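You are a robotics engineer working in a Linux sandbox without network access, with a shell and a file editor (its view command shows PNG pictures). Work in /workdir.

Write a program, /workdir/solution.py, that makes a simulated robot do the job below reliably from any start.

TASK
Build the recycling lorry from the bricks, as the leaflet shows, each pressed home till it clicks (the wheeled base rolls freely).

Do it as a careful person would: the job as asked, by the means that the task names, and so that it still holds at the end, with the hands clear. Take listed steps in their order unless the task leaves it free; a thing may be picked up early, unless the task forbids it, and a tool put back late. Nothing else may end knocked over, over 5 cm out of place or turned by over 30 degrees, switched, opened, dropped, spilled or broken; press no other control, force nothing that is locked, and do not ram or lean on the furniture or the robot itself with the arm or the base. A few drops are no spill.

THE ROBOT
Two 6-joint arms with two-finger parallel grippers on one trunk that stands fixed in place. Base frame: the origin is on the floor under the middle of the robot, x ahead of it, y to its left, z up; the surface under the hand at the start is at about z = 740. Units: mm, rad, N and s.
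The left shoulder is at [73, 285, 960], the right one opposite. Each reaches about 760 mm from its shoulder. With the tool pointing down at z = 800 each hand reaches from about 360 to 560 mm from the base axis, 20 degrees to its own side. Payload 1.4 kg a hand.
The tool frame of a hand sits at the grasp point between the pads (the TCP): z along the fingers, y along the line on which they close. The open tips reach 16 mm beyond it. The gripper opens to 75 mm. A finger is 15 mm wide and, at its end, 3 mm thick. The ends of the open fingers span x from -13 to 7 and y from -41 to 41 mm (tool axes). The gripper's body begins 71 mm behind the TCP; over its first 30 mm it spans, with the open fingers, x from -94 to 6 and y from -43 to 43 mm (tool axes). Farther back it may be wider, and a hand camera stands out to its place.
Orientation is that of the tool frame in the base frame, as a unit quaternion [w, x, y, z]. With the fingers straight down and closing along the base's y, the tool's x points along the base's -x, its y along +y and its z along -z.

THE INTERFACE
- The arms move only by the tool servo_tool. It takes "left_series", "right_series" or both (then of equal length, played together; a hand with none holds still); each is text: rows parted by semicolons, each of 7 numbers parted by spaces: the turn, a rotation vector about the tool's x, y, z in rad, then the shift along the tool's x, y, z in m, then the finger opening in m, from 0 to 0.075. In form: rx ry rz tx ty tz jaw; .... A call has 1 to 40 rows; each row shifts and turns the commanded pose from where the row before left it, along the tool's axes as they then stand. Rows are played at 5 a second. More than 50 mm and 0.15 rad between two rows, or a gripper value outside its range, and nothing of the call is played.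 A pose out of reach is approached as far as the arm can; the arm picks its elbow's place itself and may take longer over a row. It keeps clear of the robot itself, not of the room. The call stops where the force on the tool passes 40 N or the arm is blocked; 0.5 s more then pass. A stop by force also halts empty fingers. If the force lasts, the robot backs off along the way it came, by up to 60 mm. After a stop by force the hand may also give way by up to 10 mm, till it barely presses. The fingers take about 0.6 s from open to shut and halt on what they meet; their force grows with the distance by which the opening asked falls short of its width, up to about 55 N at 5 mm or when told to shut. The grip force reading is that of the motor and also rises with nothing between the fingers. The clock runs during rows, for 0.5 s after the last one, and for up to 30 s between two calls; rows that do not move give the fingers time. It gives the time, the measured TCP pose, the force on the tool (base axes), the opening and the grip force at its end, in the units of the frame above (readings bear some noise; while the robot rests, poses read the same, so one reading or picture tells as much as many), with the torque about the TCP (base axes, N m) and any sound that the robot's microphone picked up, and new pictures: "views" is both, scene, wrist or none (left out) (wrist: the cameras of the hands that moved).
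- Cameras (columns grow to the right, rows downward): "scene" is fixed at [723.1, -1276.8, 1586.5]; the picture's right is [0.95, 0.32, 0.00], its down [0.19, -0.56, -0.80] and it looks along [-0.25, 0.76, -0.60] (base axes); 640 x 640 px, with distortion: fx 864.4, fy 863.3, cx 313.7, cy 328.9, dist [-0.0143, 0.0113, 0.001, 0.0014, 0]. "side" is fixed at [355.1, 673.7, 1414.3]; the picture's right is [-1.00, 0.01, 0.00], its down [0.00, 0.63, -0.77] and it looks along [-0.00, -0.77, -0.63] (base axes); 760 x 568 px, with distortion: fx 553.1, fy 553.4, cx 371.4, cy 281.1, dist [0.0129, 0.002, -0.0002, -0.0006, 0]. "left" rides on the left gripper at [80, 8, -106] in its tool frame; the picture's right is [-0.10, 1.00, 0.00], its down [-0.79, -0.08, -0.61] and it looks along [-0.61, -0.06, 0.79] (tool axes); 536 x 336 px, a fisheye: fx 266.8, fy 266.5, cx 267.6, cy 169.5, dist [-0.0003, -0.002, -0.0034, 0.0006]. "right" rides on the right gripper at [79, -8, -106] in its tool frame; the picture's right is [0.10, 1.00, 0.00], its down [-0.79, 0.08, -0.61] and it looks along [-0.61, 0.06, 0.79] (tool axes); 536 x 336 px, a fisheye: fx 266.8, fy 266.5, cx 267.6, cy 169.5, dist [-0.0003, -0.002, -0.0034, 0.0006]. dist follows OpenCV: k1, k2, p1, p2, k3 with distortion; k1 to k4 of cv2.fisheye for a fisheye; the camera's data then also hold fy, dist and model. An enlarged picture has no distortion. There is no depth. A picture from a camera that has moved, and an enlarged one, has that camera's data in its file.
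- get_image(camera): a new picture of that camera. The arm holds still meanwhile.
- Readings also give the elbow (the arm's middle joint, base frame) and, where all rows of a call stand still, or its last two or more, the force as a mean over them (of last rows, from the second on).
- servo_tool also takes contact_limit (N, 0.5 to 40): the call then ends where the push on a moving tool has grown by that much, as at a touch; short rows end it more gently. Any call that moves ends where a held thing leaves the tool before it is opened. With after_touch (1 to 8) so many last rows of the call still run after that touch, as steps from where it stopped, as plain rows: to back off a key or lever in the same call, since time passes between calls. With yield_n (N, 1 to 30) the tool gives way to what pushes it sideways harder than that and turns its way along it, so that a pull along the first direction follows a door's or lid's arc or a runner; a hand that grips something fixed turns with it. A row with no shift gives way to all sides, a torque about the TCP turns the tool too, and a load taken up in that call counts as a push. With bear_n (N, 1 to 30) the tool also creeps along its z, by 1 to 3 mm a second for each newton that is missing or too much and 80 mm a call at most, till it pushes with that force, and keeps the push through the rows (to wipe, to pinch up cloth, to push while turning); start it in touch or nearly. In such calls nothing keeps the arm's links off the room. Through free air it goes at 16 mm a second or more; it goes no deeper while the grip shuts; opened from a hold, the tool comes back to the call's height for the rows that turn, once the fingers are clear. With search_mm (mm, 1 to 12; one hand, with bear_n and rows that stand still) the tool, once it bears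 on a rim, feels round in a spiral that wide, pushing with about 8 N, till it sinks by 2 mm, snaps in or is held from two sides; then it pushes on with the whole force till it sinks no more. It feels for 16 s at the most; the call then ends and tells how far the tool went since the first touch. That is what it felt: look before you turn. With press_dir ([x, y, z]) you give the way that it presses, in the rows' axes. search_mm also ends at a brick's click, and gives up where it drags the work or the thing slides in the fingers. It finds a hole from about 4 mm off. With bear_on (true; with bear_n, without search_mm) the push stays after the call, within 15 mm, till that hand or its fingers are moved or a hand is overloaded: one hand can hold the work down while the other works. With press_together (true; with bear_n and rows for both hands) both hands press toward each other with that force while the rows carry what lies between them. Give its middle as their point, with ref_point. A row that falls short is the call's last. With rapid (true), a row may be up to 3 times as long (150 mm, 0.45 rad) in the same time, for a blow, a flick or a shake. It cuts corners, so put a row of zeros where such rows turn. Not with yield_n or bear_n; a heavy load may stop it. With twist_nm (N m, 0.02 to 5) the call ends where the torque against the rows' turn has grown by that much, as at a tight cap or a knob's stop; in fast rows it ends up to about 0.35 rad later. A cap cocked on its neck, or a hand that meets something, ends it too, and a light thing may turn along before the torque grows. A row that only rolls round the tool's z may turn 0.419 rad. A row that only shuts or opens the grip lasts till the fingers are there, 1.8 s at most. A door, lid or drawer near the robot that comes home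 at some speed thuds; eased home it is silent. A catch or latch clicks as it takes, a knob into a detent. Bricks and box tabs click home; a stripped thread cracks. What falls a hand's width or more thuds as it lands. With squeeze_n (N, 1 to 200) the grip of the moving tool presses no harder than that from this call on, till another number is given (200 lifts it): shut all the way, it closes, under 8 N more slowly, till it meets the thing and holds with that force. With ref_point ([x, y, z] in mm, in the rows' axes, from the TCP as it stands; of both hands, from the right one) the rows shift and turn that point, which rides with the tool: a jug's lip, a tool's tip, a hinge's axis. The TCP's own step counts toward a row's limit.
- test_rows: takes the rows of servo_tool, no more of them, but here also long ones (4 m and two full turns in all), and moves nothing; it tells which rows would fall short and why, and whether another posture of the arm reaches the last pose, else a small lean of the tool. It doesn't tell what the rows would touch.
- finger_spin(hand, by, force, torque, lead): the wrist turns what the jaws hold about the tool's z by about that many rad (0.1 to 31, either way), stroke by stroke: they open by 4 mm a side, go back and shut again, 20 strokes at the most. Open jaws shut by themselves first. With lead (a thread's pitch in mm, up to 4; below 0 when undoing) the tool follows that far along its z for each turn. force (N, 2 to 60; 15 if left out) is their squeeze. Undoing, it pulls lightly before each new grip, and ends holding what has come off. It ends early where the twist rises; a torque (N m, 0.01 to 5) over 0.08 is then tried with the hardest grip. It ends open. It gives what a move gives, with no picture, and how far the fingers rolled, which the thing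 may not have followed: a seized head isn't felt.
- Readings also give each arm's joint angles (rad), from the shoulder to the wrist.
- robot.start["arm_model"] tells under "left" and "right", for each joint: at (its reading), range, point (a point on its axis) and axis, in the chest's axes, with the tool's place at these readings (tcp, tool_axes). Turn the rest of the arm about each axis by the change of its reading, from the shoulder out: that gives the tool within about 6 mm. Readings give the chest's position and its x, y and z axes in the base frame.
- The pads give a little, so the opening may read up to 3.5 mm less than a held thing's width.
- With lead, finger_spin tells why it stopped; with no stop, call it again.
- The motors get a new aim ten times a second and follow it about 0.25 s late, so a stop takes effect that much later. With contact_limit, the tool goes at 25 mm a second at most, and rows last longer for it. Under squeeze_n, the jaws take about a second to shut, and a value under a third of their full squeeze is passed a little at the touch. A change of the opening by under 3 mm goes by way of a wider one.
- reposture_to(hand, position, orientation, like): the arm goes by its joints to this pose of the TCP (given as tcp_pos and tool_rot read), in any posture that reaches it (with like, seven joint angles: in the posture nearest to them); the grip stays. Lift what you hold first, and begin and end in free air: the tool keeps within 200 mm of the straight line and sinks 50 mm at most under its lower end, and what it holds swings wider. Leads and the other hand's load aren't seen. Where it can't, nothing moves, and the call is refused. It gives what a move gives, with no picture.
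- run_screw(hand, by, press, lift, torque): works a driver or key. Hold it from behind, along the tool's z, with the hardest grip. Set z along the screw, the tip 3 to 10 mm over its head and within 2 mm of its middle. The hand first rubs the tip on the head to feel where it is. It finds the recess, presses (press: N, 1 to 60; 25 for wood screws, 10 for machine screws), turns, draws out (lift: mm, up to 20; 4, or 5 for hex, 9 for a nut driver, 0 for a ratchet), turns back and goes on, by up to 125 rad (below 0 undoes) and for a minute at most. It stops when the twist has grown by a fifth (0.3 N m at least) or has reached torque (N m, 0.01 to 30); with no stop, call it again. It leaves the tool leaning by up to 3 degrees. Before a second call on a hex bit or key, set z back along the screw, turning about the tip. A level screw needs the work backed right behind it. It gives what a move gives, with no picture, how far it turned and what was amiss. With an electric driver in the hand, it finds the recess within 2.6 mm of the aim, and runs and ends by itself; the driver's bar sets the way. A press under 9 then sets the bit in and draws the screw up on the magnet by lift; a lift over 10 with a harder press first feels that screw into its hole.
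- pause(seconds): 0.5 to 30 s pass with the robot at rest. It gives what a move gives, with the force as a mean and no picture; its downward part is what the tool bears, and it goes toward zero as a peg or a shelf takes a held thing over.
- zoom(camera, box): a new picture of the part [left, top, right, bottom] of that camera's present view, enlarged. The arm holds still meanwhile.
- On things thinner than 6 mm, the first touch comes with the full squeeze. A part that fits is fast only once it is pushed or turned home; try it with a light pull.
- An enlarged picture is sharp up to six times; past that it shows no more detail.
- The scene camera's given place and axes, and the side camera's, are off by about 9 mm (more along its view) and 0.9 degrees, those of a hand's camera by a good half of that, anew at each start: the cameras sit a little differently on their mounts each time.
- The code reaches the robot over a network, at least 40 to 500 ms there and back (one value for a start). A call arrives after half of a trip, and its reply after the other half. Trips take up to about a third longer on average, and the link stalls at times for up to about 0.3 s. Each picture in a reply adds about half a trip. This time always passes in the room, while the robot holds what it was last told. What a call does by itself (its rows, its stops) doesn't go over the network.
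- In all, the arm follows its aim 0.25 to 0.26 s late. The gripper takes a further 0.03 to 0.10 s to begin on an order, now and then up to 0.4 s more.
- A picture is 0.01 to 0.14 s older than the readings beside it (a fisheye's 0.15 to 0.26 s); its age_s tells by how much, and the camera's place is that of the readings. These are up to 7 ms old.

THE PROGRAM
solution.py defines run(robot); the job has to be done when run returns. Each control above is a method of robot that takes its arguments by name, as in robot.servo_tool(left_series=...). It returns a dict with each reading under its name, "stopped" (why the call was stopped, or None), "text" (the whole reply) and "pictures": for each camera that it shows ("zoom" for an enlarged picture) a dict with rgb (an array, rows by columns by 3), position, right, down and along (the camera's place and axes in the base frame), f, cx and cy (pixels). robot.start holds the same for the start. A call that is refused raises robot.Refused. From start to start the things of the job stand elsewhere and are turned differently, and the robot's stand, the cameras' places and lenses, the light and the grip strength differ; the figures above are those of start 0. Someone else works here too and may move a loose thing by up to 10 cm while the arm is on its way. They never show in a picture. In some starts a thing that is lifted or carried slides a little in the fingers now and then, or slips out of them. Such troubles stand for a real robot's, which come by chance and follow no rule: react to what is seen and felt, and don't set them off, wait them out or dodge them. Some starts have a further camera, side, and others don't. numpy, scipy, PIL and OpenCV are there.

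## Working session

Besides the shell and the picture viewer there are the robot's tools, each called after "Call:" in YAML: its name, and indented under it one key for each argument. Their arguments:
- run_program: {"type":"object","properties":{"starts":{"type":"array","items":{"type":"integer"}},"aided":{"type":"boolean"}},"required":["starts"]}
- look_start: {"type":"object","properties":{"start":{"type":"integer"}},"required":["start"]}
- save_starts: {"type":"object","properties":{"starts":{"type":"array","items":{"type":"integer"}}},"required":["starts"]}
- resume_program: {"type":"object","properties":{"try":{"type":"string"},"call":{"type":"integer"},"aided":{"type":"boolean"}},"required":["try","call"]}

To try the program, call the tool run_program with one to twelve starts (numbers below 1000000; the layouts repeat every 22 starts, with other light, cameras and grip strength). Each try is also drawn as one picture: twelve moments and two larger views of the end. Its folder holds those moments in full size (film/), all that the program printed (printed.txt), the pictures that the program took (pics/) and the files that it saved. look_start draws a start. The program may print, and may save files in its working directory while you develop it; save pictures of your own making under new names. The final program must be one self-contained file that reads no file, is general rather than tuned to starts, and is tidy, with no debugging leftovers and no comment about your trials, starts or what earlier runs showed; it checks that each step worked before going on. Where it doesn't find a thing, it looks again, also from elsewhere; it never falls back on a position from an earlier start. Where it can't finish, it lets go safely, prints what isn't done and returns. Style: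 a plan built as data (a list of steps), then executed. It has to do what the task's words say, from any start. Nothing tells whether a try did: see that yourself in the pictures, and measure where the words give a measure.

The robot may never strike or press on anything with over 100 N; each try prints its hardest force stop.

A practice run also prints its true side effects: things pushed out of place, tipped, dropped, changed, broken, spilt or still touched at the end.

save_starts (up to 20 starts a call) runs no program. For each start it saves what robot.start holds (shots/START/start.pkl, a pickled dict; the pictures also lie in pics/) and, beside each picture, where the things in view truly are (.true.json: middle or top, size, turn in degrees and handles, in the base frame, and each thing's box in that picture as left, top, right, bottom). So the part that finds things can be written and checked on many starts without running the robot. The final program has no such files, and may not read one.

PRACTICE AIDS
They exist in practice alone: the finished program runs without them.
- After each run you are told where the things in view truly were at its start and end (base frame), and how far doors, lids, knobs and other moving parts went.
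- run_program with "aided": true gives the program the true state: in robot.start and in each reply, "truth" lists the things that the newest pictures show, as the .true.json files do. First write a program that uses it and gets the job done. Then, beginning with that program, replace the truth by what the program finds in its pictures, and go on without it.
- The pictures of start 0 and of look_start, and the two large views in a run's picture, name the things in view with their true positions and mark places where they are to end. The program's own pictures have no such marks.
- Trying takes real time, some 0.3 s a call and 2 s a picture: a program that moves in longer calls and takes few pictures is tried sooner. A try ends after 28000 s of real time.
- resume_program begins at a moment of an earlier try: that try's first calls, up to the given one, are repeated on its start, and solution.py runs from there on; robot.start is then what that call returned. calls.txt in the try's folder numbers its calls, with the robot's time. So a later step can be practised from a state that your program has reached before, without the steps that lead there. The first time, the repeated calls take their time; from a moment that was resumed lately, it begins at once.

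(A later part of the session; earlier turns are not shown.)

```bash
cd /workdir; cat src/l_seat.py; cat src/m_build.py
```

```text
# ------------------------------------------------------------------ pressing a part home

RESTING = 4.55  # how far above its seat a part stands while it rests on the studs
STRAIN = 0.168  # rad by which a joint may be strained in pressing
PRESSES = ((35, 0), (35, 11), (35, 15))  # force (N) and rocking (mm) of each try
BAR_PRESSES = ((14, 0), (18, 0), (22, 8), (26, 10), (30, 12))  # beyond the axle more would tip the lorry

PUSHES, BAR_PUSHES = (23, 29, 35), (13, 17, 21)  # forces (N) for the bare fingertips


def bearable(arm, angles, force, spot):
    """As much of a downward force as the joints can give."""
    return min(force, STRAIN / abs(arm.pushing(angles, -Z, spot) - angles).max())


def pressing(arm, lorry, part, seat, force, rocking):
    """Joint aims that press a gripped part down once and ease off; rocking moves the push about."""
    narrow = part.shape == 'bar'
    spot = apply(lorry, seat[:3, 3] - 4 * X * narrow)
    onward = np.sign(lorry[:3, 0] @ (spot - arm.camera[:3, 3]))
    force = bearable(arm, arm.angles, force, spot)
    pushes = [(share * force, 0, 0) for share in (0.3, 0.55, 0.85, 1)]
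    for x, y in ((1, 0), (0, 1.3), (-0.8, 0), (0, -1.3), (1, 0)) * bool(rocking):
        pushes += [(force, rocking * x * (0.25 if narrow else 1), rocking * y)] * 2
    pushes += [(share * force, 0, 0) for share in (1, 1, 0.6, 0.33)] + [(5, -5, 0), (3, -5, 0)]
    return [arm.pushing(arm.angles, -Z * push, spot + lorry[:3, :2] @ [onward * (5 + x), y])
            for push, x, y in pushes]


def neighbour_side(base, seat):
    """+1 or -1 if a part stands right before or behind a seat on its level, else 0."""
    for other in base.load:
        gap = other.seat[:3, 3] - seat[:3, 3]
        if abs(gap[0]) < 33 and gap[2] < 1 < gap[2] + SIZES[other.shape][2]:
            return np.sign(gap[0])
    return 0


class Seating:
    """Sets a held part on its studs and presses it home, watching both in one picture.

    The drift is by how much parts land off their aim; it is learned from each miss."""

    def __init__(self, world, arm, thing, held, seat, drift):
        self.world, self.arm, self.thing, self.base = world, arm, thing, world.base
        self.held, self.seat, self.drift = held, seat, drift
        self.aside = -X * neighbour_side(self.base, seat)
        self.tall = self.aside.any() and SIZES[thing.shape][2] > 10
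        self.lorry = self.base.frame  # as last seen; the base's own frame stays level
        self.clicks, self.stops = arm.link.clicks, 0
        self.engaged = False  # whether the studs may hold the part, so that it must not be lifted

    @property
    def home(self):
        """Whether it has clicked; while a part before it has not, the click may have been that one's."""
        clicks = self.arm.link.clicks
        return clicks > len(self.base.load) or (clicks > self.clicks and self.miss[2] < 2)

    @property
    def spot(self):
        return apply(self.base.frame, self.seat[:3, 3])

    @property
    def miss(self):
        """From the seat to the part, along the lorry's axes."""
        part = self.arm.tool @ self.held @ pose(axes=self.seat[:3, :3].T)
        return difference(self.lorry @ pose(self.seat[:3, 3]), part)

    def tool_at(self, aside, height):
        spot = self.base.frame @ pose(self.seat[:3, 3] + self.aside * aside + Z * height)
        return nudged(spot, -self.drift) @ pose(axes=self.seat[:3, :3]) @ inverse(self.held)

    def play(self, aims):
        """Moves; a stop is no matter so long as the part stays in the hand."""
        try:
            self.arm.play(aims)
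        except Trouble:
            self.stops += 1
            note('    stop', self.stops)  #DBG
            self.arm.play([self.arm.pushing(self.arm.angles, -Z * 3, self.spot)] * 3)
            if self.stops > 5 or self.arm.opening < 8:
                raise

    def compare(self, guess, spans=(6, 3.6, 1.6, 1.6 * DEG), recount=False):
        """Sees the part and the lorry anew; unless studs are recounted, within half a stud."""
        arm, thing, base = self.arm, self.thing, self.base
        part, goal = middle_of(thing.shape, arm.tool @ self.held), middle_of(thing.shape, guess @ self.seat)
        view = arm.look((part + goal) / 2 + 8 * unit((arm.camera[:3, 3] - goal) * [1, 1, 0]),
                        57 + length(part - goal) / 3)
        view.screens.append((base.body.moved(inverse(arm.camera) @ base.frame), 1.0))
        seen, score = find_held(view, thing, self.held)
        view.screens[-1] = (thing.body.moved(seen), 1.0)
        lorry, lorry_score = view.track(base.body, inverse(arm.camera) @ guess, spans)
        if recount:
            lorry, lorry_score = best_slot(view, base, lorry, 40)
        show(view, [(base.body, lorry)], f'cmp {score:.2f} {lorry_score:.2f}', (thing.body, seen))  #DBG
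        keep(view, dict(shape=thing.shape, seen=seen, score=score, load=[(p.shape, p.seat, p.colour) for p in base.load], lorry=lorry, lorry_score=lorry_score, guess=inverse(arm.camera) @ guess, held=inverse(arm.eye) @ self.held, seat=self.seat, eye=arm.eye, spans=spans))  #DBG
        note('    cmp', round(score, 2), round(lorry_score, 2), 'held', sd(difference(self.held, arm.eye @ seen)), 'lorry', sd(difference(guess @ pose(self.seat[:3, 3]), arm.camera @ lorry @ pose(self.seat[:3, 3]))))  #DBG
        self.held = arm.eye @ seen
        if lorry_score < 0.42:
            base.lost = True
            raise Trouble('the lorry is not where it was')
        self.follow(arm.camera @ lorry)

    def follow(self, lorry):
        self.lorry, level = lorry, self.base.frame
        self.base.frame = nudged(level, difference(level, lorry) * [1, 1, 0, 0, 0, 1])

    def check_hold(self):
        """The fingers must stand well up, have enough of the part and not reach below it."""
        tips = apply(inverse(self.held), hand_points(48)[:8])[:, 2].min()
        lean = -np.arcsin(self.held[0, 2])
        if not (-2.0 < tips < max(SIZES[self.thing.shape][2] - 7, 5) and -10 * DEG < lean < 36 * DEG):
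            raise Trouble(f'{self.thing} has slid too far in the fingers')

    def approach(self):
        """Brings the part to just above its seat, a little off its neighbour."""
        arm, above = self.arm, 42 if self.tall else 30
        self.check_hold()
        load = apply(self.held, CORNERS * SIZES[self.thing.shape])
        arm.play(way(self.world, arm, self.tool_at(7, above), load, [self.thing]))
        self.compare(self.base.frame, (7, 7, 3, 3 * DEG), recount=True)
        self.base.frame = self.lorry
        self.check_hold()
        for drop in (above - 13, 0, 0, 0):
            arm.play(arm.easing(self.tool_at(7, 13), drop))
            arm.trim()
            if arm.trims > 2:
                break
        self.compare(self.base.frame)
        self.base.frame = self.lorry

    def peck(self, lift):
        """Sets the part down lightly. Tells whether it may have found the studs, and what the miss teaches."""
        arm, aimed, fade = self.arm, self.base.frame, np.linspace(1, 0, 28)
        aims = [arm.solve(self.tool_at(3, 13))[0]] * 2 if lift else []
        aims += arm.swaying([self.tool_at((1 + 3 * self.tall) * share ** 2, 6.2 + 3.8 * share) for share in fade], 1.5 * fade)
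        self.play(aims + [arm.pushing(arm.solve(self.tool_at(0, RESTING))[0], -Z * 5, self.spot)] * 2)
        self.compare(aimed @ pose(-1.5 * self.aside))
        miss, rolled = self.miss, difference(aimed, self.lorry)[0]
        ray = self.lorry[:3, :3].T @ (self.spot - arm.camera[:3, 3])
        lesson = miss + np.r_[ray * np.clip(RESTING - miss[2], -1, 1) / ray[2], 0, 0, 0]
        note('  peck', sd(miss), 'level', lesson[:2], 'rolled', round(rolled, 1), 'drift', sd(self.drift), 'F', arm.force)  #DBG
        off = min(length(miss[:2]), length(lesson[:2]))
        found = miss[2] < 5.6 and off < (1.5 if miss[2] < 4.0 else 1.0) or miss[2] < 2.5 and off < 4
        lesson[0] += rolled * (rolled * self.aside[0] < -1.5)
        return found, np.clip(lesson, [-2, -2, 0, -0.02, -0.02, -0.02], [2, 2, 0, 0.02, 0.02, 0.02])

    def drive(self):
        """Presses till the click. Tells whether the part has gone onto the studs at all."""
        arm, self.engaged = self.arm, True
        for force, rocking in BAR_PRESSES if self.thing.shape == 'bar' else PRESSES:
            lorry = inverse(arm.tool) @ self.lorry @ pose(Z * max(self.miss[2], 0) / 2)
            self.play(pressing(arm, self.base.frame, self.thing, self.seat, force, rocking))
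            self.follow(arm.tool @ lorry)
            if arm.link.clicks <= len(self.base.load):
                self.compare(self.lorry, (3, 1.2, 2.4, 0))
            note('  pressed', force, rocking, self.home, sd(self.miss), 'F', arm.force)  #DBG
            if self.home or (rocking and self.miss[2] < 1.5):
                break
            if self.miss[2] > 3.0 and (rocking or length(self.miss[:2]) > 1.0):
                self.engaged = False
                break
        return self.engaged

    def finish(self):
        """Pecks at the seat till the part has gone onto its studs."""
        self.approach()
        for attempt in range(30):
            found, lesson = self.peck(attempt > 0)
            if self.home or (found and self.drive()):
                return
            self.check_hold()
            self.drift += 0.35 * lesson
        raise Trouble(f'{self.thing} does not find its studs')


# ------------------------------------------------------------------ building

class Workshop:
    """The steps of the plan."""

    def __init__(self, robot):
        self.link = Link(robot)
        self.world = World([Arm(self.link, 'left'), Arm(self.link, 'right')])
        self.scout = Scout(self.world)
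        self.hands = Handler(self.world, self.scout)
        self.arm = None  # the arm that builds
        self.berth = None  # the pose at which the lorry is built
        self.unheard = 0  # how many parts on the lorry have not been heard to click
        self.drift = {}  # for either heading of the hand: by how much a part lands off its aim

    def persist(self, thing, attempt, tries=12):
        """Repeats an attempt at a thing till it says that it is done, and gets over what goes wrong."""
        reason = 'no way was found'
        for _ in range(tries):
            try:
                self.recover(thing)
                if attempt():
                    return
            except Trouble as trouble:
                reason = str(trouble)
                note(' TROUBLE', reason)  #DBG
        raise Trouble(reason)

    def recover(self, thing):
        """Frees the hand, and finds again what has gone astray."""
        arm, base = self.scout.working, self.world.base
        if arm is not None and arm.jaw == 0:
            self.hands.free(arm)
        if base is not None and base.lost:
            self.view_lorry() if base.load else self.scout.seek(base)
        if thing is not None and thing.lost:
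            self.scout.seek(thing)

    def view_lorry(self):
        """Looks at the whole lorry from above."""
        base = self.world.base
        arm = self.scout.visit(1.0 * (side_gap(CELLS, base.boxes()[0]) < 20))[0]
        self.hands.sight(arm, base, 14)

    def survey(self, needs):
        """Finds every part and chooses the arm that builds."""
        for arm in self.world.arms:
            self.persist(None, lambda: self.scout.prepare(arm))
        self.persist(None, lambda: self.scout.survey(needs), 3)
        self.arm = min(self.world.arms, key=lambda arm: length(arm.chain.foot - self.world.base.middle))
        for t in self.world.things: note('thing', t.colour, t.shape, len(t.sightings), round(t.weight), fmt(t.frame), np.diff(np.sort(t.misfits)[:2]).round(1))  #DBG

    def stage(self, thing, limit=np.inf):
        """Moves a part to where the building arm takes it more easily, clear of the berth."""
        thing.mishaps = 0
        return self.hands.shift(thing, *stages(self.world, self.arm, thing, self.berth), limit)

    def berth_base(self):
        """Brings the base to where the building arm reaches all of it well."""
        world, base = self.world, self.world.base
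        self.persist(base, lambda: self.view_lorry() or True)
        self.berth = berths(world, self.arm)[0][0]
        note('berth', fmt(self.berth), 'base', fmt(base.frame))  #DBG
        self.persist(base, lambda: self.berthed(20, 0.12))

    def berthed(self, slack, skew):
        """Whether the lorry stands at its berth. If not, the berth is cleared and it is put there."""
        world, base = self.world, self.world.base
        miss = difference(self.berth, base.frame)
        if (abs(miss[0]) < slack and abs(miss[1]) < slack * 0.7 and abs(wrap(miss[5], np.pi)) < skew
                and tilt_of(base.frame) < (2 + 2 * bool(base.load)) * DEG):
            return True
        for thing in [t for t in world.things if t is not base and t.colour not in SPARE_COLOURS]:
            if side_gap(thing.corners, berth_box(self.berth)).min() < 18:
                note('clear', thing)  #DBG
                self.persist(thing, lambda: self.stage(thing))
        self.hands.shift(base, np.array([self.berth, self.berth @ HALF_TURN]), np.zeros(2))
        self.view_lorry()
        return False

    def fit(self, colour, shape, place, height):
        """Fetches a part and presses it home; place is along the lorry from its middle."""
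        world, base, seat = self.world, self.world.base, pose([place, 0, height])
        world.calibrate()
        thing = min((t for t in world.things if (t.colour, t.shape) == (colour, shape)),
                    key=lambda t: length(t.middle - base.middle))
        note('=====', colour, shape, place, height, fmt(thing.frame), 'cpu', round(time.process_time()), 'wall', round(time.time() - T0))  #DBG
        seats = [seat] if shape == 'slope' else [seat, seat @ HALF_TURN]

        def attempt():
            if thing.seat is None:
                self.bring(thing, seats)
            if thing.seat is not None and thing not in base.load:
                self.verify(thing)
            return thing in base.load

        self.persist(thing, attempt, 16)
        self.secure()

    def bring(self, thing, seats):
        """Takes a part to one of its seats, or else makes that easier for the next attempt."""
        if not self.berthed(60, 0.3):
            return
        options = grips(self.world, self.arm, thing, True) if thing.upright else []
        askew = SIZES[thing.shape][2] < 10 and abs(thing.frame[2, 1]) > 0.07
        for option in options:
            option.cost += min(self.seat_cost(option.tool, seat) for seat in seats) + 6 * askew + 2 * thing.mishaps
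        options.sort(key=lambda option: option.cost)
        option = next((option for option in options[:3] if self.hands.reaches(thing, option)), None)
        cost = np.inf if option is None else option.cost
        note(' direct', round(cost, 1))  #DBG
        if cost > 3.5 and self.stage(thing, cost - 2):
            return
        if option is None:
            thing.lost = True
            raise Trouble(f'no way was found to take {thing}')
        held = self.hands.take(thing, option)
        thing.mishaps += 1
        self.press_home(thing, held, min(seats, key=lambda seat: self.seat_cost(inverse(held), seat)))

    def seat_cost(self, tool, seat):
        """The cost of a grip at a seat; the camera had better not look over the part beside it."""
        room = self.arm.solve(self.world.base.frame @ seat @ tool)[1]
        facing = -(seat @ tool)[0, 0] * neighbour_side(self.world.base, seat)
        return (max(0.25 - room, 0) / 0.08) ** 2 + 0.6 * (facing < 0)

    def press_home(self, thing, held, seat):
        """Seats the held part, lets go of it and looks at the lorry."""
        arm, world, base = self.arm, self.world, self.world.base
        drift = self.drift.setdefault((seat @ inverse(held))[0, 0] > 0, np.zeros(6))
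        note('  tips', apply(inverse(held), TIP), 'lean', round(np.arcsin(held[2, 0]) / DEG))  #DBG
        seating = Seating(world, arm, thing, held, seat, drift)
        try:
            seating.finish()
        except Trouble as trouble:
            note('  seating', trouble)  #DBG
            if not seating.engaged:
                raise
        thing.seat = seat
        world.moved(base, base.frame)
        world.moved(thing, base.frame @ seat)
        if seating.home:
            world.join(thing)
        arm.play([arm.aim], WIDE)
        self.hands.rise(arm, 80)
        self.hands.sight(arm, base, 6)
        note('  DONE home', seating.home, self.link.clicks, 'off berth', sd(difference(self.berth, base.frame)))  #DBG

    def hover(self, part, opening):
        """Brings the fingertips over a part on the lorry; gives their pose on its top, in the lorry's frame."""
        arm, base = self.arm, self.world.base
        top = part.seat[:3, 3] + [{'slope': 5, 'bar': -3}.get(part.shape, 0), 0, SIZES[part.shape][2]]
        tool = min((flat(*top, yaw) @ hand_pose([3.4, 0, 0.9], 0, 15 * DEG) for yaw in (0, np.pi)),
                   key=lambda tool: -min(arm.solve(base.frame @ tool)[1], 0.25) + 0.01 * tool[0, 0] * top[0] / 80)
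        self.scout.engage(arm)
        arm.play(way(self.world, arm, shifted(base.frame @ tool, Z * 30)), opening)
        self.hands.sight(arm, base, 14)
        return tool

    def sits(self, part, height):
        """Whether a part that has been let go is seen over its studs, lower than this; if not, it is loose."""
        self.hover(part, WIDE)
        seat, part.seat = part.seat, None
        self.world.moved(part, self.world.base.frame @ seat)
        miss = self.hands.sight(self.arm, part, 5)
        note('  sits', sd(miss))  #DBG
        if length(miss[:2]) < 2.5 and miss[2] < height:
            part.seat = seat
        return part.seat is not None

    def push_home(self, part, clicks):
        """Pushes on a part with the fingertips, harder each time, till so many clicks have been heard."""
        arm, base = self.arm, self.world.base
        for force in BAR_PUSHES if part.shape == 'bar' else PUSHES:
            tool = self.hover(part, 13)
            arm.play(arm.easing(shifted(base.frame @ tool, Z * 6), 24))
            self.hands.sight(arm, base, 6)
            angles, spot = arm.solve(base.frame @ tool)[0], apply(base.frame @ tool, [6.5, 0, 16])
            force = bearable(arm, angles, force, spot)
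            note('  tip', apply(inverse(base.frame @ part.seat) @ arm.tool, [6.5, 0, 16]))  #DBG
            arm.play([arm.pushing(angles, -Z * force * share, spot)
                      for share in (0, 0.3, 0.6, 0.85, 1, 1, 1, 1, 0.6, 0.3, 0, 0)])
            self.hands.rise(arm, 30)
            note('  thumbed', part, round(force), self.link.clicks, clicks)  #DBG
            if self.link.clicks >= clicks:
                break
        self.hands.sight(arm, base, 14)
        return self.link.clicks >= clicks

    def verify(self, part):
        """A part that was let go without a click is pushed home, if it is on its studs."""
        clicks = len(self.world.base.load) + 1 - self.unheard
        if self.sits(part, 5.5) and ((self.push_home(part, clicks) and not self.unheard) or self.sits(part, 2.0)):
            self.world.join(part)

    def secure(self):
        """If a click is missing, or a part has popped loose, the topmost parts are pushed again."""
        base = self.world.base
        clicks = len(base.load) - self.unheard
        for part in sorted(base.tops(), key=lambda part: abs(part.seat - base.load[-1].seat)[0, 3]):
            with contextlib.suppress(Trouble):
                self.persist(base, lambda: self.link.clicks >= clicks or self.push_home(part, clicks) or True, 3)
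        self.unheard = max(len(base.load) - self.link.clicks, 0)

    def inspect(self):
        """Every part must have clicked home and stayed so."""
        self.unheard = 0
        self.secure()
        if self.unheard:
            raise Trouble(f'{self.unheard} of the parts were not heard to click home')

    def rest(self):
        """Lets go of what may be held, and takes both hands out of the way."""
        for arm in self.world.arms:
            with contextlib.suppress(Trouble):
                if arm.jaw == 0:
                    self.persist(None, lambda: True, 3)
            for _ in range(3):
                with contextlib.suppress(Trouble):
                    arm.play([arm.aim], WIDE)
                    self.scout.park(arm)
                    break
```

```bash
cd /workdir; cat src/k_handle.py src/j_survey.py src/z_main.py
```

```text
# ------------------------------------------------------------------ taking things up and putting them down

def turned_about(vector, thing):
    """A turn about a thing's middle, in its own frame."""
    middle = pose(Z * SIZES[thing.shape][2] / 2)
    return middle @ pose(axes=turn(vector)) @ inverse(middle)


def squared(thing, held):
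    """The nearest pose in the tool's frame in which a thing lies flat between the pads."""
    axis = held[:3, abs(held[1, :3]).argmax()]
    axes = turn(np.cross(axis * np.sign(axis[1]), Y)) @ held[:3, :3]
    return pose(middle_of(thing.shape, held) * [1, 0, 1], axes) @ pose(-Z * SIZES[thing.shape][2] / 2)


def find_held(view, thing, held, settled=True):
    """A held thing's pose in the camera's frame; it may have slid or swung between the fingers."""
    tool, body, closing = inverse(view.arm.eye), thing.body, abs(held[1, :3]) > 0.7
    best = view.fit(body, tool @ held, 0.4, (tool @ held, [0.2] * 3 + [0.3 * DEG] * 3)) if settled else (None, 0.0)
    best = (*best, best[1] + 0.07)
    pads = (tool @ squared(thing, held), np.r_[np.where(closing, 0.3, 10), np.where(closing, 1, 0.5 * DEG)])
    enough = 0.42 if thing.colour == 'black' else 0.6
    for angles, search, handicap in (((0,), 4, 0.0), ((0, -7, 7), 8, 0.04), (range(-42, 43, 6), 18, 0.1)):
        guesses = [tool @ pose(TIP, turn(Y * angle * DEG)) @ pose(-TIP) @ squared(thing, held) for angle in angles]
        seen, score = view.find(body, guesses, search, 1.2 + 0.8 * (search > 4), pads, 1 + search // 4)
        if abs(difference(pads[0], seen)[:3] @ closing) < 4:
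            best = max(best, (seen, score, score - handicap), key=lambda fit: fit[2])
        if best[1] > enough:
            break
    if best[2] < 0.42:
        show(view, [(thing.body, seen)], f'not held {score:.2f}')  #DBG
        raise Trouble(f'{thing} is not in the hand as it should be')
    return best[:2]


class Handler:
    """Takes, carries and puts down things with either hand."""

    def __init__(self, world, scout):
        self.world, self.scout = world, scout
        self.taken = None  # the thing last taken, its pose in the tool's frame and the tool's pose then

    def view(self, arm, thing, margin):
        """A picture of a thing, in which what stands before it is marked."""
        view, camera = arm.look(thing.middle, max(SIZES[thing.shape]) * 0.6 + margin), arm.camera
        ray = np.linspace(thing.middle, camera[:3, 3], 20)
        view.screens += [(other.body.moved(inverse(camera) @ other.frame), 1.0) for other in self.world.things
                         if other is not thing and box_gap(ray, other.boxes()[0]).min() < 100]
        view.screens.append((PLINTH_BODY.moved(inverse(camera)), 1.0))
        return view

    def sight(self, arm, thing, search):
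        """Looks at a thing afresh, within so many mm of where it should be and then farther."""
        for search in (search, 30, 110) if thing.load else (search, 30):
            view = self.view(arm, thing, search + 6)
            guess = inverse(arm.camera) @ thing.frame
            step = (2.5 if thing.shape == 'base' else 5) * DEG
            turns = np.arange(-(search // 10), search // 10 + 1) * step * (1 + (search > 30))
            guesses = [guess @ turned_about(thing.frame[2, :3] * angle, thing) for angle in turns]
            if thing.shape != 'base':
                seen, score = view.find(thing.body, guesses, search, tries=3)
                score *= (colour_costs(view, thing.shape, seen)[:, thing.misfits.argmin()] < 20).any()
            else:
                guess = guess if search < 30 else view.find(thing.body, guesses, search)[0]
                seen, score = best_slot(view, thing, view.track(thing.body, guess, (7.5, 8, 3, 3 * DEG))[0], 25)
            show(view, [(thing.body, seen)], f'sight {score:.2f}'); note('  sight', search, round(score, 2), sd(difference(thing.frame, arm.camera @ seen)))  #DBG
            if score > (0.62 if 6 < search < 30 else 0.5):
                break
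        else:
            thing.lost = True
            raise Trouble(f'{thing} is not where it was')
        change = difference(thing.frame, arm.camera @ seen)
        first = not any(sighting[0] is arm for sighting in thing.sightings[-1:])
        if length(change[:3]) > (25 if first else 7) or length(change[3:]) > (0.12 if first else 0.07):
            self.world.moved(thing, arm.camera @ seen)
        thing.sighted(view, seen)
        if len(thing.sightings) > 1 and length(change[:3]) > 5:
            self.world.calibrate((6, 3, 1))
        thing.frame, thing.lost = arm.camera @ seen, False
        return change

    def watch(self, arm, thing):
        """Corrects the pose of a thing that lies between the fingers, if enough of it shows."""
        view, guess = self.view(arm, thing, 11), inverse(arm.camera) @ thing.frame
        if thing.shape == 'base':
            seen, score = view.track(thing.body, guess, (6, 6, 2, 2 * DEG))
        else:
            up = abs(thing.frame[2, :3]) > 0.7
            seen, score = view.find(thing.body, [guess], 5, 1.5,
                                    (guess, np.r_[np.where(up, 0.6, 4), np.where(up, 2, 0.5) * DEG]), 3)
        show(view, [(thing.body, seen)], f'watch {score:.2f}'); note('  watch', round(score, 2), sd(difference(guess, seen)))  #DBG
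        if score > 0.52 and abs((arm.camera @ seen - thing.frame)[2, 3]) < 3:
            thing.frame = arm.camera @ seen

    def rise(self, arm, height):
        heights = [*np.arange(3, min(height, 22), 5), (height + 20) / 2, height, height]
        swings = 1.0 * (np.array(heights) < 21)
        arm.play(arm.swaying([shifted(arm.aimed, Z * z) for z in heights], swings))

    def descend(self, thing, grip):
        """Lowers the open fingers on both sides of a thing; beside a thin one they touch the ground."""
        arm, size = grip.arm, thing.resting()[1]
        thin, offset, opening = size[2] < 10, np.zeros(3), grip.opening
        touching = thin and tilt_of(thing.frame) < 4 * DEG
        for height in (HOVER, 9, 9, 9):
            tool = shifted(thing.frame @ grip.tool, -offset)
            aims = [arm.solve(shifted(tool, Z * height))[0]] * 2 * (height < HOVER)
            arm.play(aims + (arm.landing if touching else arm.easing)(tool, height), opening)
            self.watch(arm, thing)
            miss = apply(arm.tool, TIP) - apply(thing.frame @ grip.tool, TIP)
            note('  at grip', miss, 'force', arm.force)  #DBG
            if length(miss[:2]) < 2.5 and -2 < miss[2] < (3.0 if touching else 1.6 if thin else 2.2):
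                return
            if thin and miss[2] > 1.5 and length(miss[:2]) < 3:
                opening = grip.width + 6
            offset = np.clip(offset + 0.6 * miss * [1, 1, not touching], [-6, -6, -3], [6, 6, 3])
        if abs(miss @ arm.tool[:3, 0]) > 7 or miss[2] > (4.0 if thin else 6.0):
            raise Trouble('the fingers did not get down beside the part')

    def take(self, thing, grip):
        """Takes a thing up; gives its pose in the tool's frame."""
        arm, hover = grip.arm, shifted(thing.frame @ grip.tool, Z * HOVER)
        self.scout.engage(arm)
        thing.tried.append(grip.tool)
        arm.play(way(self.world, arm, hover), grip.opening)
        for _ in range(4):
            if arm.trims < 2:
                arm.play(arm.easing(hover))
                arm.trim()
        if not self.world.hidden(thing, arm.camera[:3, 3]):
            change = self.sight(arm, thing, 14)
            if length(change[:3]) > 16 or length(change[3:]) > 0.15:
                thing.tried = thing.tried[:-1]
                raise Trouble('the grip has to be planned anew')
            thing.tried = thing.tried or [grip.tool]
        self.descend(thing, grip)
        held = squared(thing, inverse(arm.tool) @ thing.frame)
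        self.taken = (thing, inverse(arm.tool) @ thing.frame, arm.tool)
        arm.play([arm.aim], 0)
        if not grip.width - 5 < arm.opening < grip.width + 5:
            raise Trouble('the fingers did not close on the part')
        self.rise(arm, 25)
        view = arm.look(middle_of(thing.shape, arm.tool @ held), max(SIZES[thing.shape]) * 0.6 + 14)
        seen, score = find_held(view, thing, held, False)
        show(view, [(thing.body, seen)], f'held {score:.2f}'); note('  held', round(score, 2), sd(difference(held, arm.eye @ seen)), 'opening', arm.opening)  #DBG
        return arm.eye @ seen

    def put(self, arm, thing, held, targets, costs):
        """Puts a held thing down at the best of the targets."""
        opening = arm.opening + 11
        costs = costs.copy()
        for _ in range(6):
            cost, tool, target = releases(self.world, arm, thing, held, opening, targets, costs)
            if tool is None:
                raise Trouble('there is no place to put the part down')
            if arm.allows([arm.solve(shifted(tool, Z * 35))[0], arm.solve(tool)[0]]):
                break
            costs[length(targets[:, :3, 3] - target[:3, 3]) < 30] += 10
        note('  put', round(cost, 1), fmt(target))  #DBG
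        self.set_down(arm, thing, held, tool, target)

    def set_down(self, arm, thing, held, tool, target):
        """Carries a held thing till the tool has this pose, and lets go of it."""
        arm.play(way(self.world, arm, shifted(tool, Z * 35), apply(held, CORNERS * SIZES[thing.shape]), [thing]))
        arm.play(arm.easing(shifted(tool, -Z * 1.0), 35))
        self.world.moved(thing, target)
        arm.play([arm.aim], arm.opening + 11)
        self.rise(arm, 45)

    def free(self, arm):
        """Puts what the shut hand holds back where it was taken, or notes that it has fallen out."""
        thing, held, tool = self.taken
        arm.play([arm.aim] * 4)
        if arm.opening > 8:
            self.rise(arm, 22)
            self.set_down(arm, thing, held, tool, tool @ held)
        else:
            self.world.moved(thing, flat(*(arm.tool @ held)[:2, 3], BOARD, yaw_of(arm.tool @ held)))
            thing.lost = True
            self.rise(arm, 40)
            arm.play([arm.aim], WIDE)

    def shift(self, thing, targets, costs, limit=np.inf):
        """Moves a thing to the best of the targets, if there is a way that costs less than the limit."""
        options = [option for arm in self.world.arms for option in varied(grips(self.world, arm, thing, False))]
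        if not thing.upright:
            options = [g for g in options if abs(g.tool[2, 1]) < 0.3 and (g.tool[2, 2] < -0.3 or thing.frame[2, 2] < -0.6)]
        options.sort(key=lambda option: option.cost)
        plans = []
        while options or plans:
            while options and options[0].cost < min([limit] + [plan[0] - 0.5 for plan in plans]):
                option = options.pop(0)
                cost = releases(self.world, option.arm, thing, inverse(option.tool), option.width + 10, targets, costs)[0]
                plans.append((option.cost + cost + np.random.uniform(0, 0.5), option))
            plans.sort(key=lambda plan: plan[0])
            if not plans or plans[0][0] >= limit:
                break
            cost, option = plans.pop(0)
            if self.reaches(thing, option):
                note(' shift with', option.arm.side, round(option.cost, 1), round(cost, 1), 'width', option.width, option.opening, 'tool z', option.tool[:3, 2])  #DBG
                self.put(option.arm, thing, self.take(thing, option), targets, costs)
                return True
            note('  unreached', option.arm.side, round(cost, 1), fmt(thing.frame @ option.tool))  #DBG
        return False

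    def reaches(self, thing, grip):
        self.scout.engage(grip.arm)
        tool = thing.frame @ grip.tool
        return grip.arm.allows(grip.arm.solve(np.array([shifted(tool, Z * HOVER), tool]))[0])


# ------------------------------------------------------------------ looking over the table

CELLS = np.array([(x, y, BOARD + 11) for x in range(190, 720, 20) for y in range(-720, 440, 20)], float)


class Scout:
    """Finds the things with the hand cameras."""

    def __init__(self, world):
        self.world = world
        self.working = None
        self.vantages = []  # arm, tool and the cells that it shows
        self.visited = []  # the places of the tool from which it has looked
        self.base_hint = None

    def park(self, arm):
        goal = hand_pose([290, 330, 965], 0.2) if arm.side == 'left' else hand_pose([240, -480, 965], -0.7)
        arm.play(way(self.world, arm, goal))

    def engage(self, arm):
        """Gives the room over the table to this arm."""
        if self.working is not arm:
            for other in self.world.arms:
                if other is not arm:
                    self.park(other)
            self.working = arm

    def prepare(self, arm):
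        """Finds how the camera sits on the hand, and lists the poses to look from."""
        self.engage(arm)
        views = []
        for x, y in ((310, 290), (400, 220), (320, 130), (410, 310), (380, 150), (350, 330)):
            arm.play(way(self.world, arm, hand_pose([x, y if arm.sign > 0 else -y - 120, 925])), WIDE)
            views.append(arm.look_at_tips())
            if len(views) > 2 and arm.fit_tips(views):
                break
        note('sight', arm.side, len(views), arm.sight)  #DBG
        places = itertools.product(range(240, 620, 45), range(-100, 380, 60) if arm.sign > 0 else range(-660, 120, 60),
                                   (890, 960), (-45, -15, 15, 45), (0, 18))
        tools = np.array([hand_pose([x, y, z], yaw * DEG, lean * DEG) for x, y, z, yaw, lean in places])
        tools = tools[(arm.solve(tools)[1] > 0.15) & (abs(apply(inverse(pose(arm.chain.foot)), tools[:, :3, 3])[:, 1]) < 400)]
        for tool in tools:
            camera = tool @ arm.eye
            seen = apply(inverse(camera), CELLS)
            steep = unit(camera[:3, 3] - CELLS)[:, 2]
            shown = (arm.sees(seen) > 32) & (unit(seen)[:, 2] > 0.62) & (steep > 0.6) & (length(seen) < 450)
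            if camera[0, 3] > 150:
                self.vantages.append((arm, tool, (shown * np.minimum(steep / 0.8, 1) ** 2).astype(np.float16)))
        return True

    def visit(self, weights, only=None):
        """Goes to the pose that shows most of the weighted cells; gives its arm and what it shows."""
        worth = np.array([shown @ weights * (1.0 if arm is self.working else 0.6) * (only in (None, arm))
                          for arm, _, shown in self.vantages])
        for place in self.visited[-3:]:
            worth *= [1 - 0.3 * (abs(tool[:3, 3] - place).max() < 50) for _, tool, _ in self.vantages]
        for k in np.argsort(-worth)[:400]:
            arm, tool, shown = self.vantages[k]
            if worth[k] > 0 and self.world.gap(apply(tool, hand_points(WIDE))) > 22 and arm.allows([arm.solve(tool)[0]]):
                self.engage(arm)
                arm.play(way(self.world, arm, tool), WIDE)
                self.visited.append(tool[:3, 3])
                return arm, shown.astype(float)
        raise Trouble('no place is left to look from')

    def study(self, arm, stances=STANCES, enough=3, grounds=(BOARD,)):
        """Looks closely at whatever in the camera's picture may be a thing not yet seen so often."""
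        world, overview = self.world, Overview(arm)
        world.overviews = world.overviews[-29:] + [overview]
        hints = [(*hint, ground) for ground in grounds for hint in overview.hints(arm.tool[:3, 3], 400, ground)]
        hints.sort(key=lambda hint: -hint[0])
        base = [hint for hint in hints if hint[1] == 'base' and hint[0] > 0.22][:1]
        budget, eye, fresh = 18, arm.camera[:3, 3], []
        for strength, kind, place, yaw, ground in base + [hint for hint in hints if hint[1] == 'part' and hint[0] > 0.36]:
            ray = eye + np.outer(np.linspace(0.6, 1.05, 30), place - eye)
            known = [t for t in world.things if sum(seen[0] is arm for seen in t.sightings) >= enough + 2 * t.doubtful
                     or (t.shape == 'base' and kind == 'part')] if ground == BOARD else []
            if (budget == 0 or place[0] > world.far + 60 or arm.sees(apply(inverse(arm.camera), place)) < 14
                    or any(box_gap(ray, box).min() < 3 for thing in known + fresh for box in thing.boxes())):
                continue
            budget -= 1
            view = arm.look(place, 125 if kind == 'base' else 48)
            shapes = ['base'] if kind == 'base' else shapes_for(view, place)
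            weight, score, shape, seen = identify(view, place, yaw, {shape: stances[shape] for shape in shapes}, ground)
            if shape is None:
                continue
            if kind == 'base':
                self.base_hint = place
                seen, score = best_slot(view, Thing(shape, seen), seen)
            thing, costs = Thing(shape, arm.camera @ seen), colour_costs(view, shape, seen)
            thing.misfits += np.log1p(costs).sum(axis=0)
            faces = costs[:2 if score > 0.78 else 1, thing.misfits.argmin()]
            shown = np.mean(arm.sees(apply(seen, CORNERS * SIZES[shape])) > 0)
            if kind == 'base':
                good = shown == 1 and score > 0.5
            else:
                good = shown >= 0.75 and score > 0.69 and (faces < 7).any()
            if score > 0.6: note('  study', round(float(strength), 2), shape, thing.colour, round(score, 2), round(weight), shown, good, fmt(thing.frame), costs[:, thing.misfits.argmin()])  #DBG
            if good:
                world.add(view, shape, seen, max(weight, 10.0), thing.misfits)
                fresh.append(thing)
        world.calibrate((8, 4, 2, 1) if len(world.overviews) < 20 else (1,))

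    def explore(self, wanted, done, looks, only=None, **options):
        """Looks from one place after another over the wanted cells, till done() says that it will do."""
        shown = np.zeros(len(CELLS))
        for _ in range(looks):
            weights = wanted() * 0.25 ** shown
            arm, cells = self.visit(weights, only)
            note('look from', arm.side, fmt(arm.tool))  #DBG
            self.study(arm, **options)
            shown += cells
            if done(shown):
                return True
        return False

    def table(self):
        """The weights of the cells in which things may lie."""
        world = self.world
        weights = 1.0 * ((CELLS[:, 0] > world.near - 75) & (CELLS[:, 0] < world.far + 10))
        weights *= np.where((CELLS[:, 1] > -690) & (CELLS[:, 1] < 390), 1, 0.2)
        if world.base is None and self.base_hint is not None:
            weights += 8 * (length(CELLS - self.base_hint) < 110)
        return weights

    def survey(self, needs):
        """Finds all things; needs tells how many of each colour and shape there must be."""
        world = self.world

        def lacking():
            found = [(thing.colour, thing.shape) for thing in world.likely()]
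            return [kind for kind in set(needs) if found.count(kind) < needs.count(kind)]

        def done(shown):
            world.find_mat()
            unseen = self.table() @ (shown < 0.3) / self.table().sum()
            note('  lacking', lacking(), 'unseen', round(unseen, 2), 'mat', np.array(world.mat or 0))  #DBG
            spares = {thing.colour for thing in world.likely()} >= set(SPARE_COLOURS)
            return world.mat is not None and not lacking() and unseen < (0.1 if spares else 0.01)

        def about(things):
            return sum(1.0 * (length(CELLS - thing.middle) < 30) for thing in things) + 0.02 * self.table()

        def doubtful():
            return [thing for thing in world.likely() if thing.doubtful]

        self.explore(self.table, done, 34)
        for arm in world.arms:
            looks = sum(overview.arm is arm for overview in world.overviews)
            self.explore(lambda: about(world.likely()), lambda shown: False, 4 - looks, arm)
        if doubtful():
            self.explore(lambda: about(doubtful()), lambda shown: not doubtful(), 4)
        missing, world.things = lacking(), world.likely()
        world.calibrate((2, 1, 1))
        world.find_mat()
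        if missing or world.mat is None:
            raise Trouble('not found: ' + (', '.join(' '.join(kind) for kind in missing) or 'the board'))
        return True

    def seek(self, thing):
        """Finds a thing again that has been moved or dropped: near by, on top of others, or anywhere."""
        world, place, tried = self.world, thing.middle, thing.tried
        world.moved(thing, thing.frame)
        old = [t for t in world.things if t is not thing]
        fitted = [Thing(t.shape, other.frame @ t.seat) for other in old for t in other.load if str(t) == str(thing)]
        twins = fitted + [t for t in old if str(t) == str(thing)]
        stances = {**STANCES, thing.shape: FALLEN.get(thing.shape, ANY_WAY)}

        def found(shown=None):
            fresh = [t for t in world.things if t not in old and str(t) == str(thing)
                     and t.corners[:, 2].min() > TABLE - 7 and t.middle[0] < world.far + 25
                     and all(box_gap(t.middle, box) > 0 for other in old for box in other.boxes())
                     and all(length(t.middle - twin.middle) > 24 for twin in twins)]
            return max(fresh, key=lambda t: t.weight - length(t.middle - place), default=None)

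        def nearby():
            return self.table() * np.exp(-0.5 * (length(CELLS - place) / 90) ** 2)

        world.things = list(old)
        try:
            for wanted, looks, heights in ((nearby, 4, (0,)), (nearby, 3, (20, 36, 56, 76)), (self.table, 16, (0,))):
                if self.explore(wanted, found, looks, stances=stances, enough=0, grounds=BOARD + np.array(heights)):
                    break
            twin = found()
        finally:
            world.things = old + [thing]
        if twin is None:
            raise Trouble(f'{thing} is nowhere to be seen')
        thing.tried = tried if length(twin.middle - place) < 10 else []
        thing.frame, thing.sightings, thing.lost = thing.like(twin.frame), [], False


# ------------------------------------------------------------------ the plan

def slot(number):
    """The middle of one of the six places on the base, counted from its front."""
    return (2.5 - number) * 2 * PITCH


FIRST, SECOND, THIRD = BASE_DECK, BASE_DECK + BRICK, BASE_DECK + 2 * BRICK
BODY = list(enumerate(('green', 'red', 'yellow', 'blue'), 1))
PARTS = [*((colour, 'brick', slot(k), FIRST) for k, colour in BODY),
         ('white', 'brick', slot(0), FIRST), ('black', 'brick', slot(5), FIRST),
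         *((colour, 'brick', slot(k), SECOND) for k, colour in BODY),
         ('light blue', 'brick', slot(0), SECOND), ('orange', 'slope', slot(5), SECOND),
         *(('grey', 'tile', slot(k), THIRD) for k, _ in BODY),
         ('white', 'plate', slot(0), THIRD), ('orange', 'bar', slot(0) + PITCH / 2, THIRD + PLATE)]
PLAN = [('survey', [('dark grey', 'base')] + [part[:2] for part in PARTS]),
        ('berth_base',),
        *(('fit', *part) for part in PARTS),
        ('inspect',)]


@guarded  #DBG
def run(robot):
    workshop = Workshop(robot)
    steps = list(PLAN)
    try:
        while steps:
            name, *arguments = steps[0]
            getattr(workshop, name)(*arguments)
            steps.pop(0)
        print('The lorry is built.')
    except Trouble as trouble:
        print(f'Stopped: {trouble}.')
        print('Not done:', ', '.join(' '.join(word for word in step if isinstance(word, str)) for step in steps))
    finally:
        workshop.rest()
```

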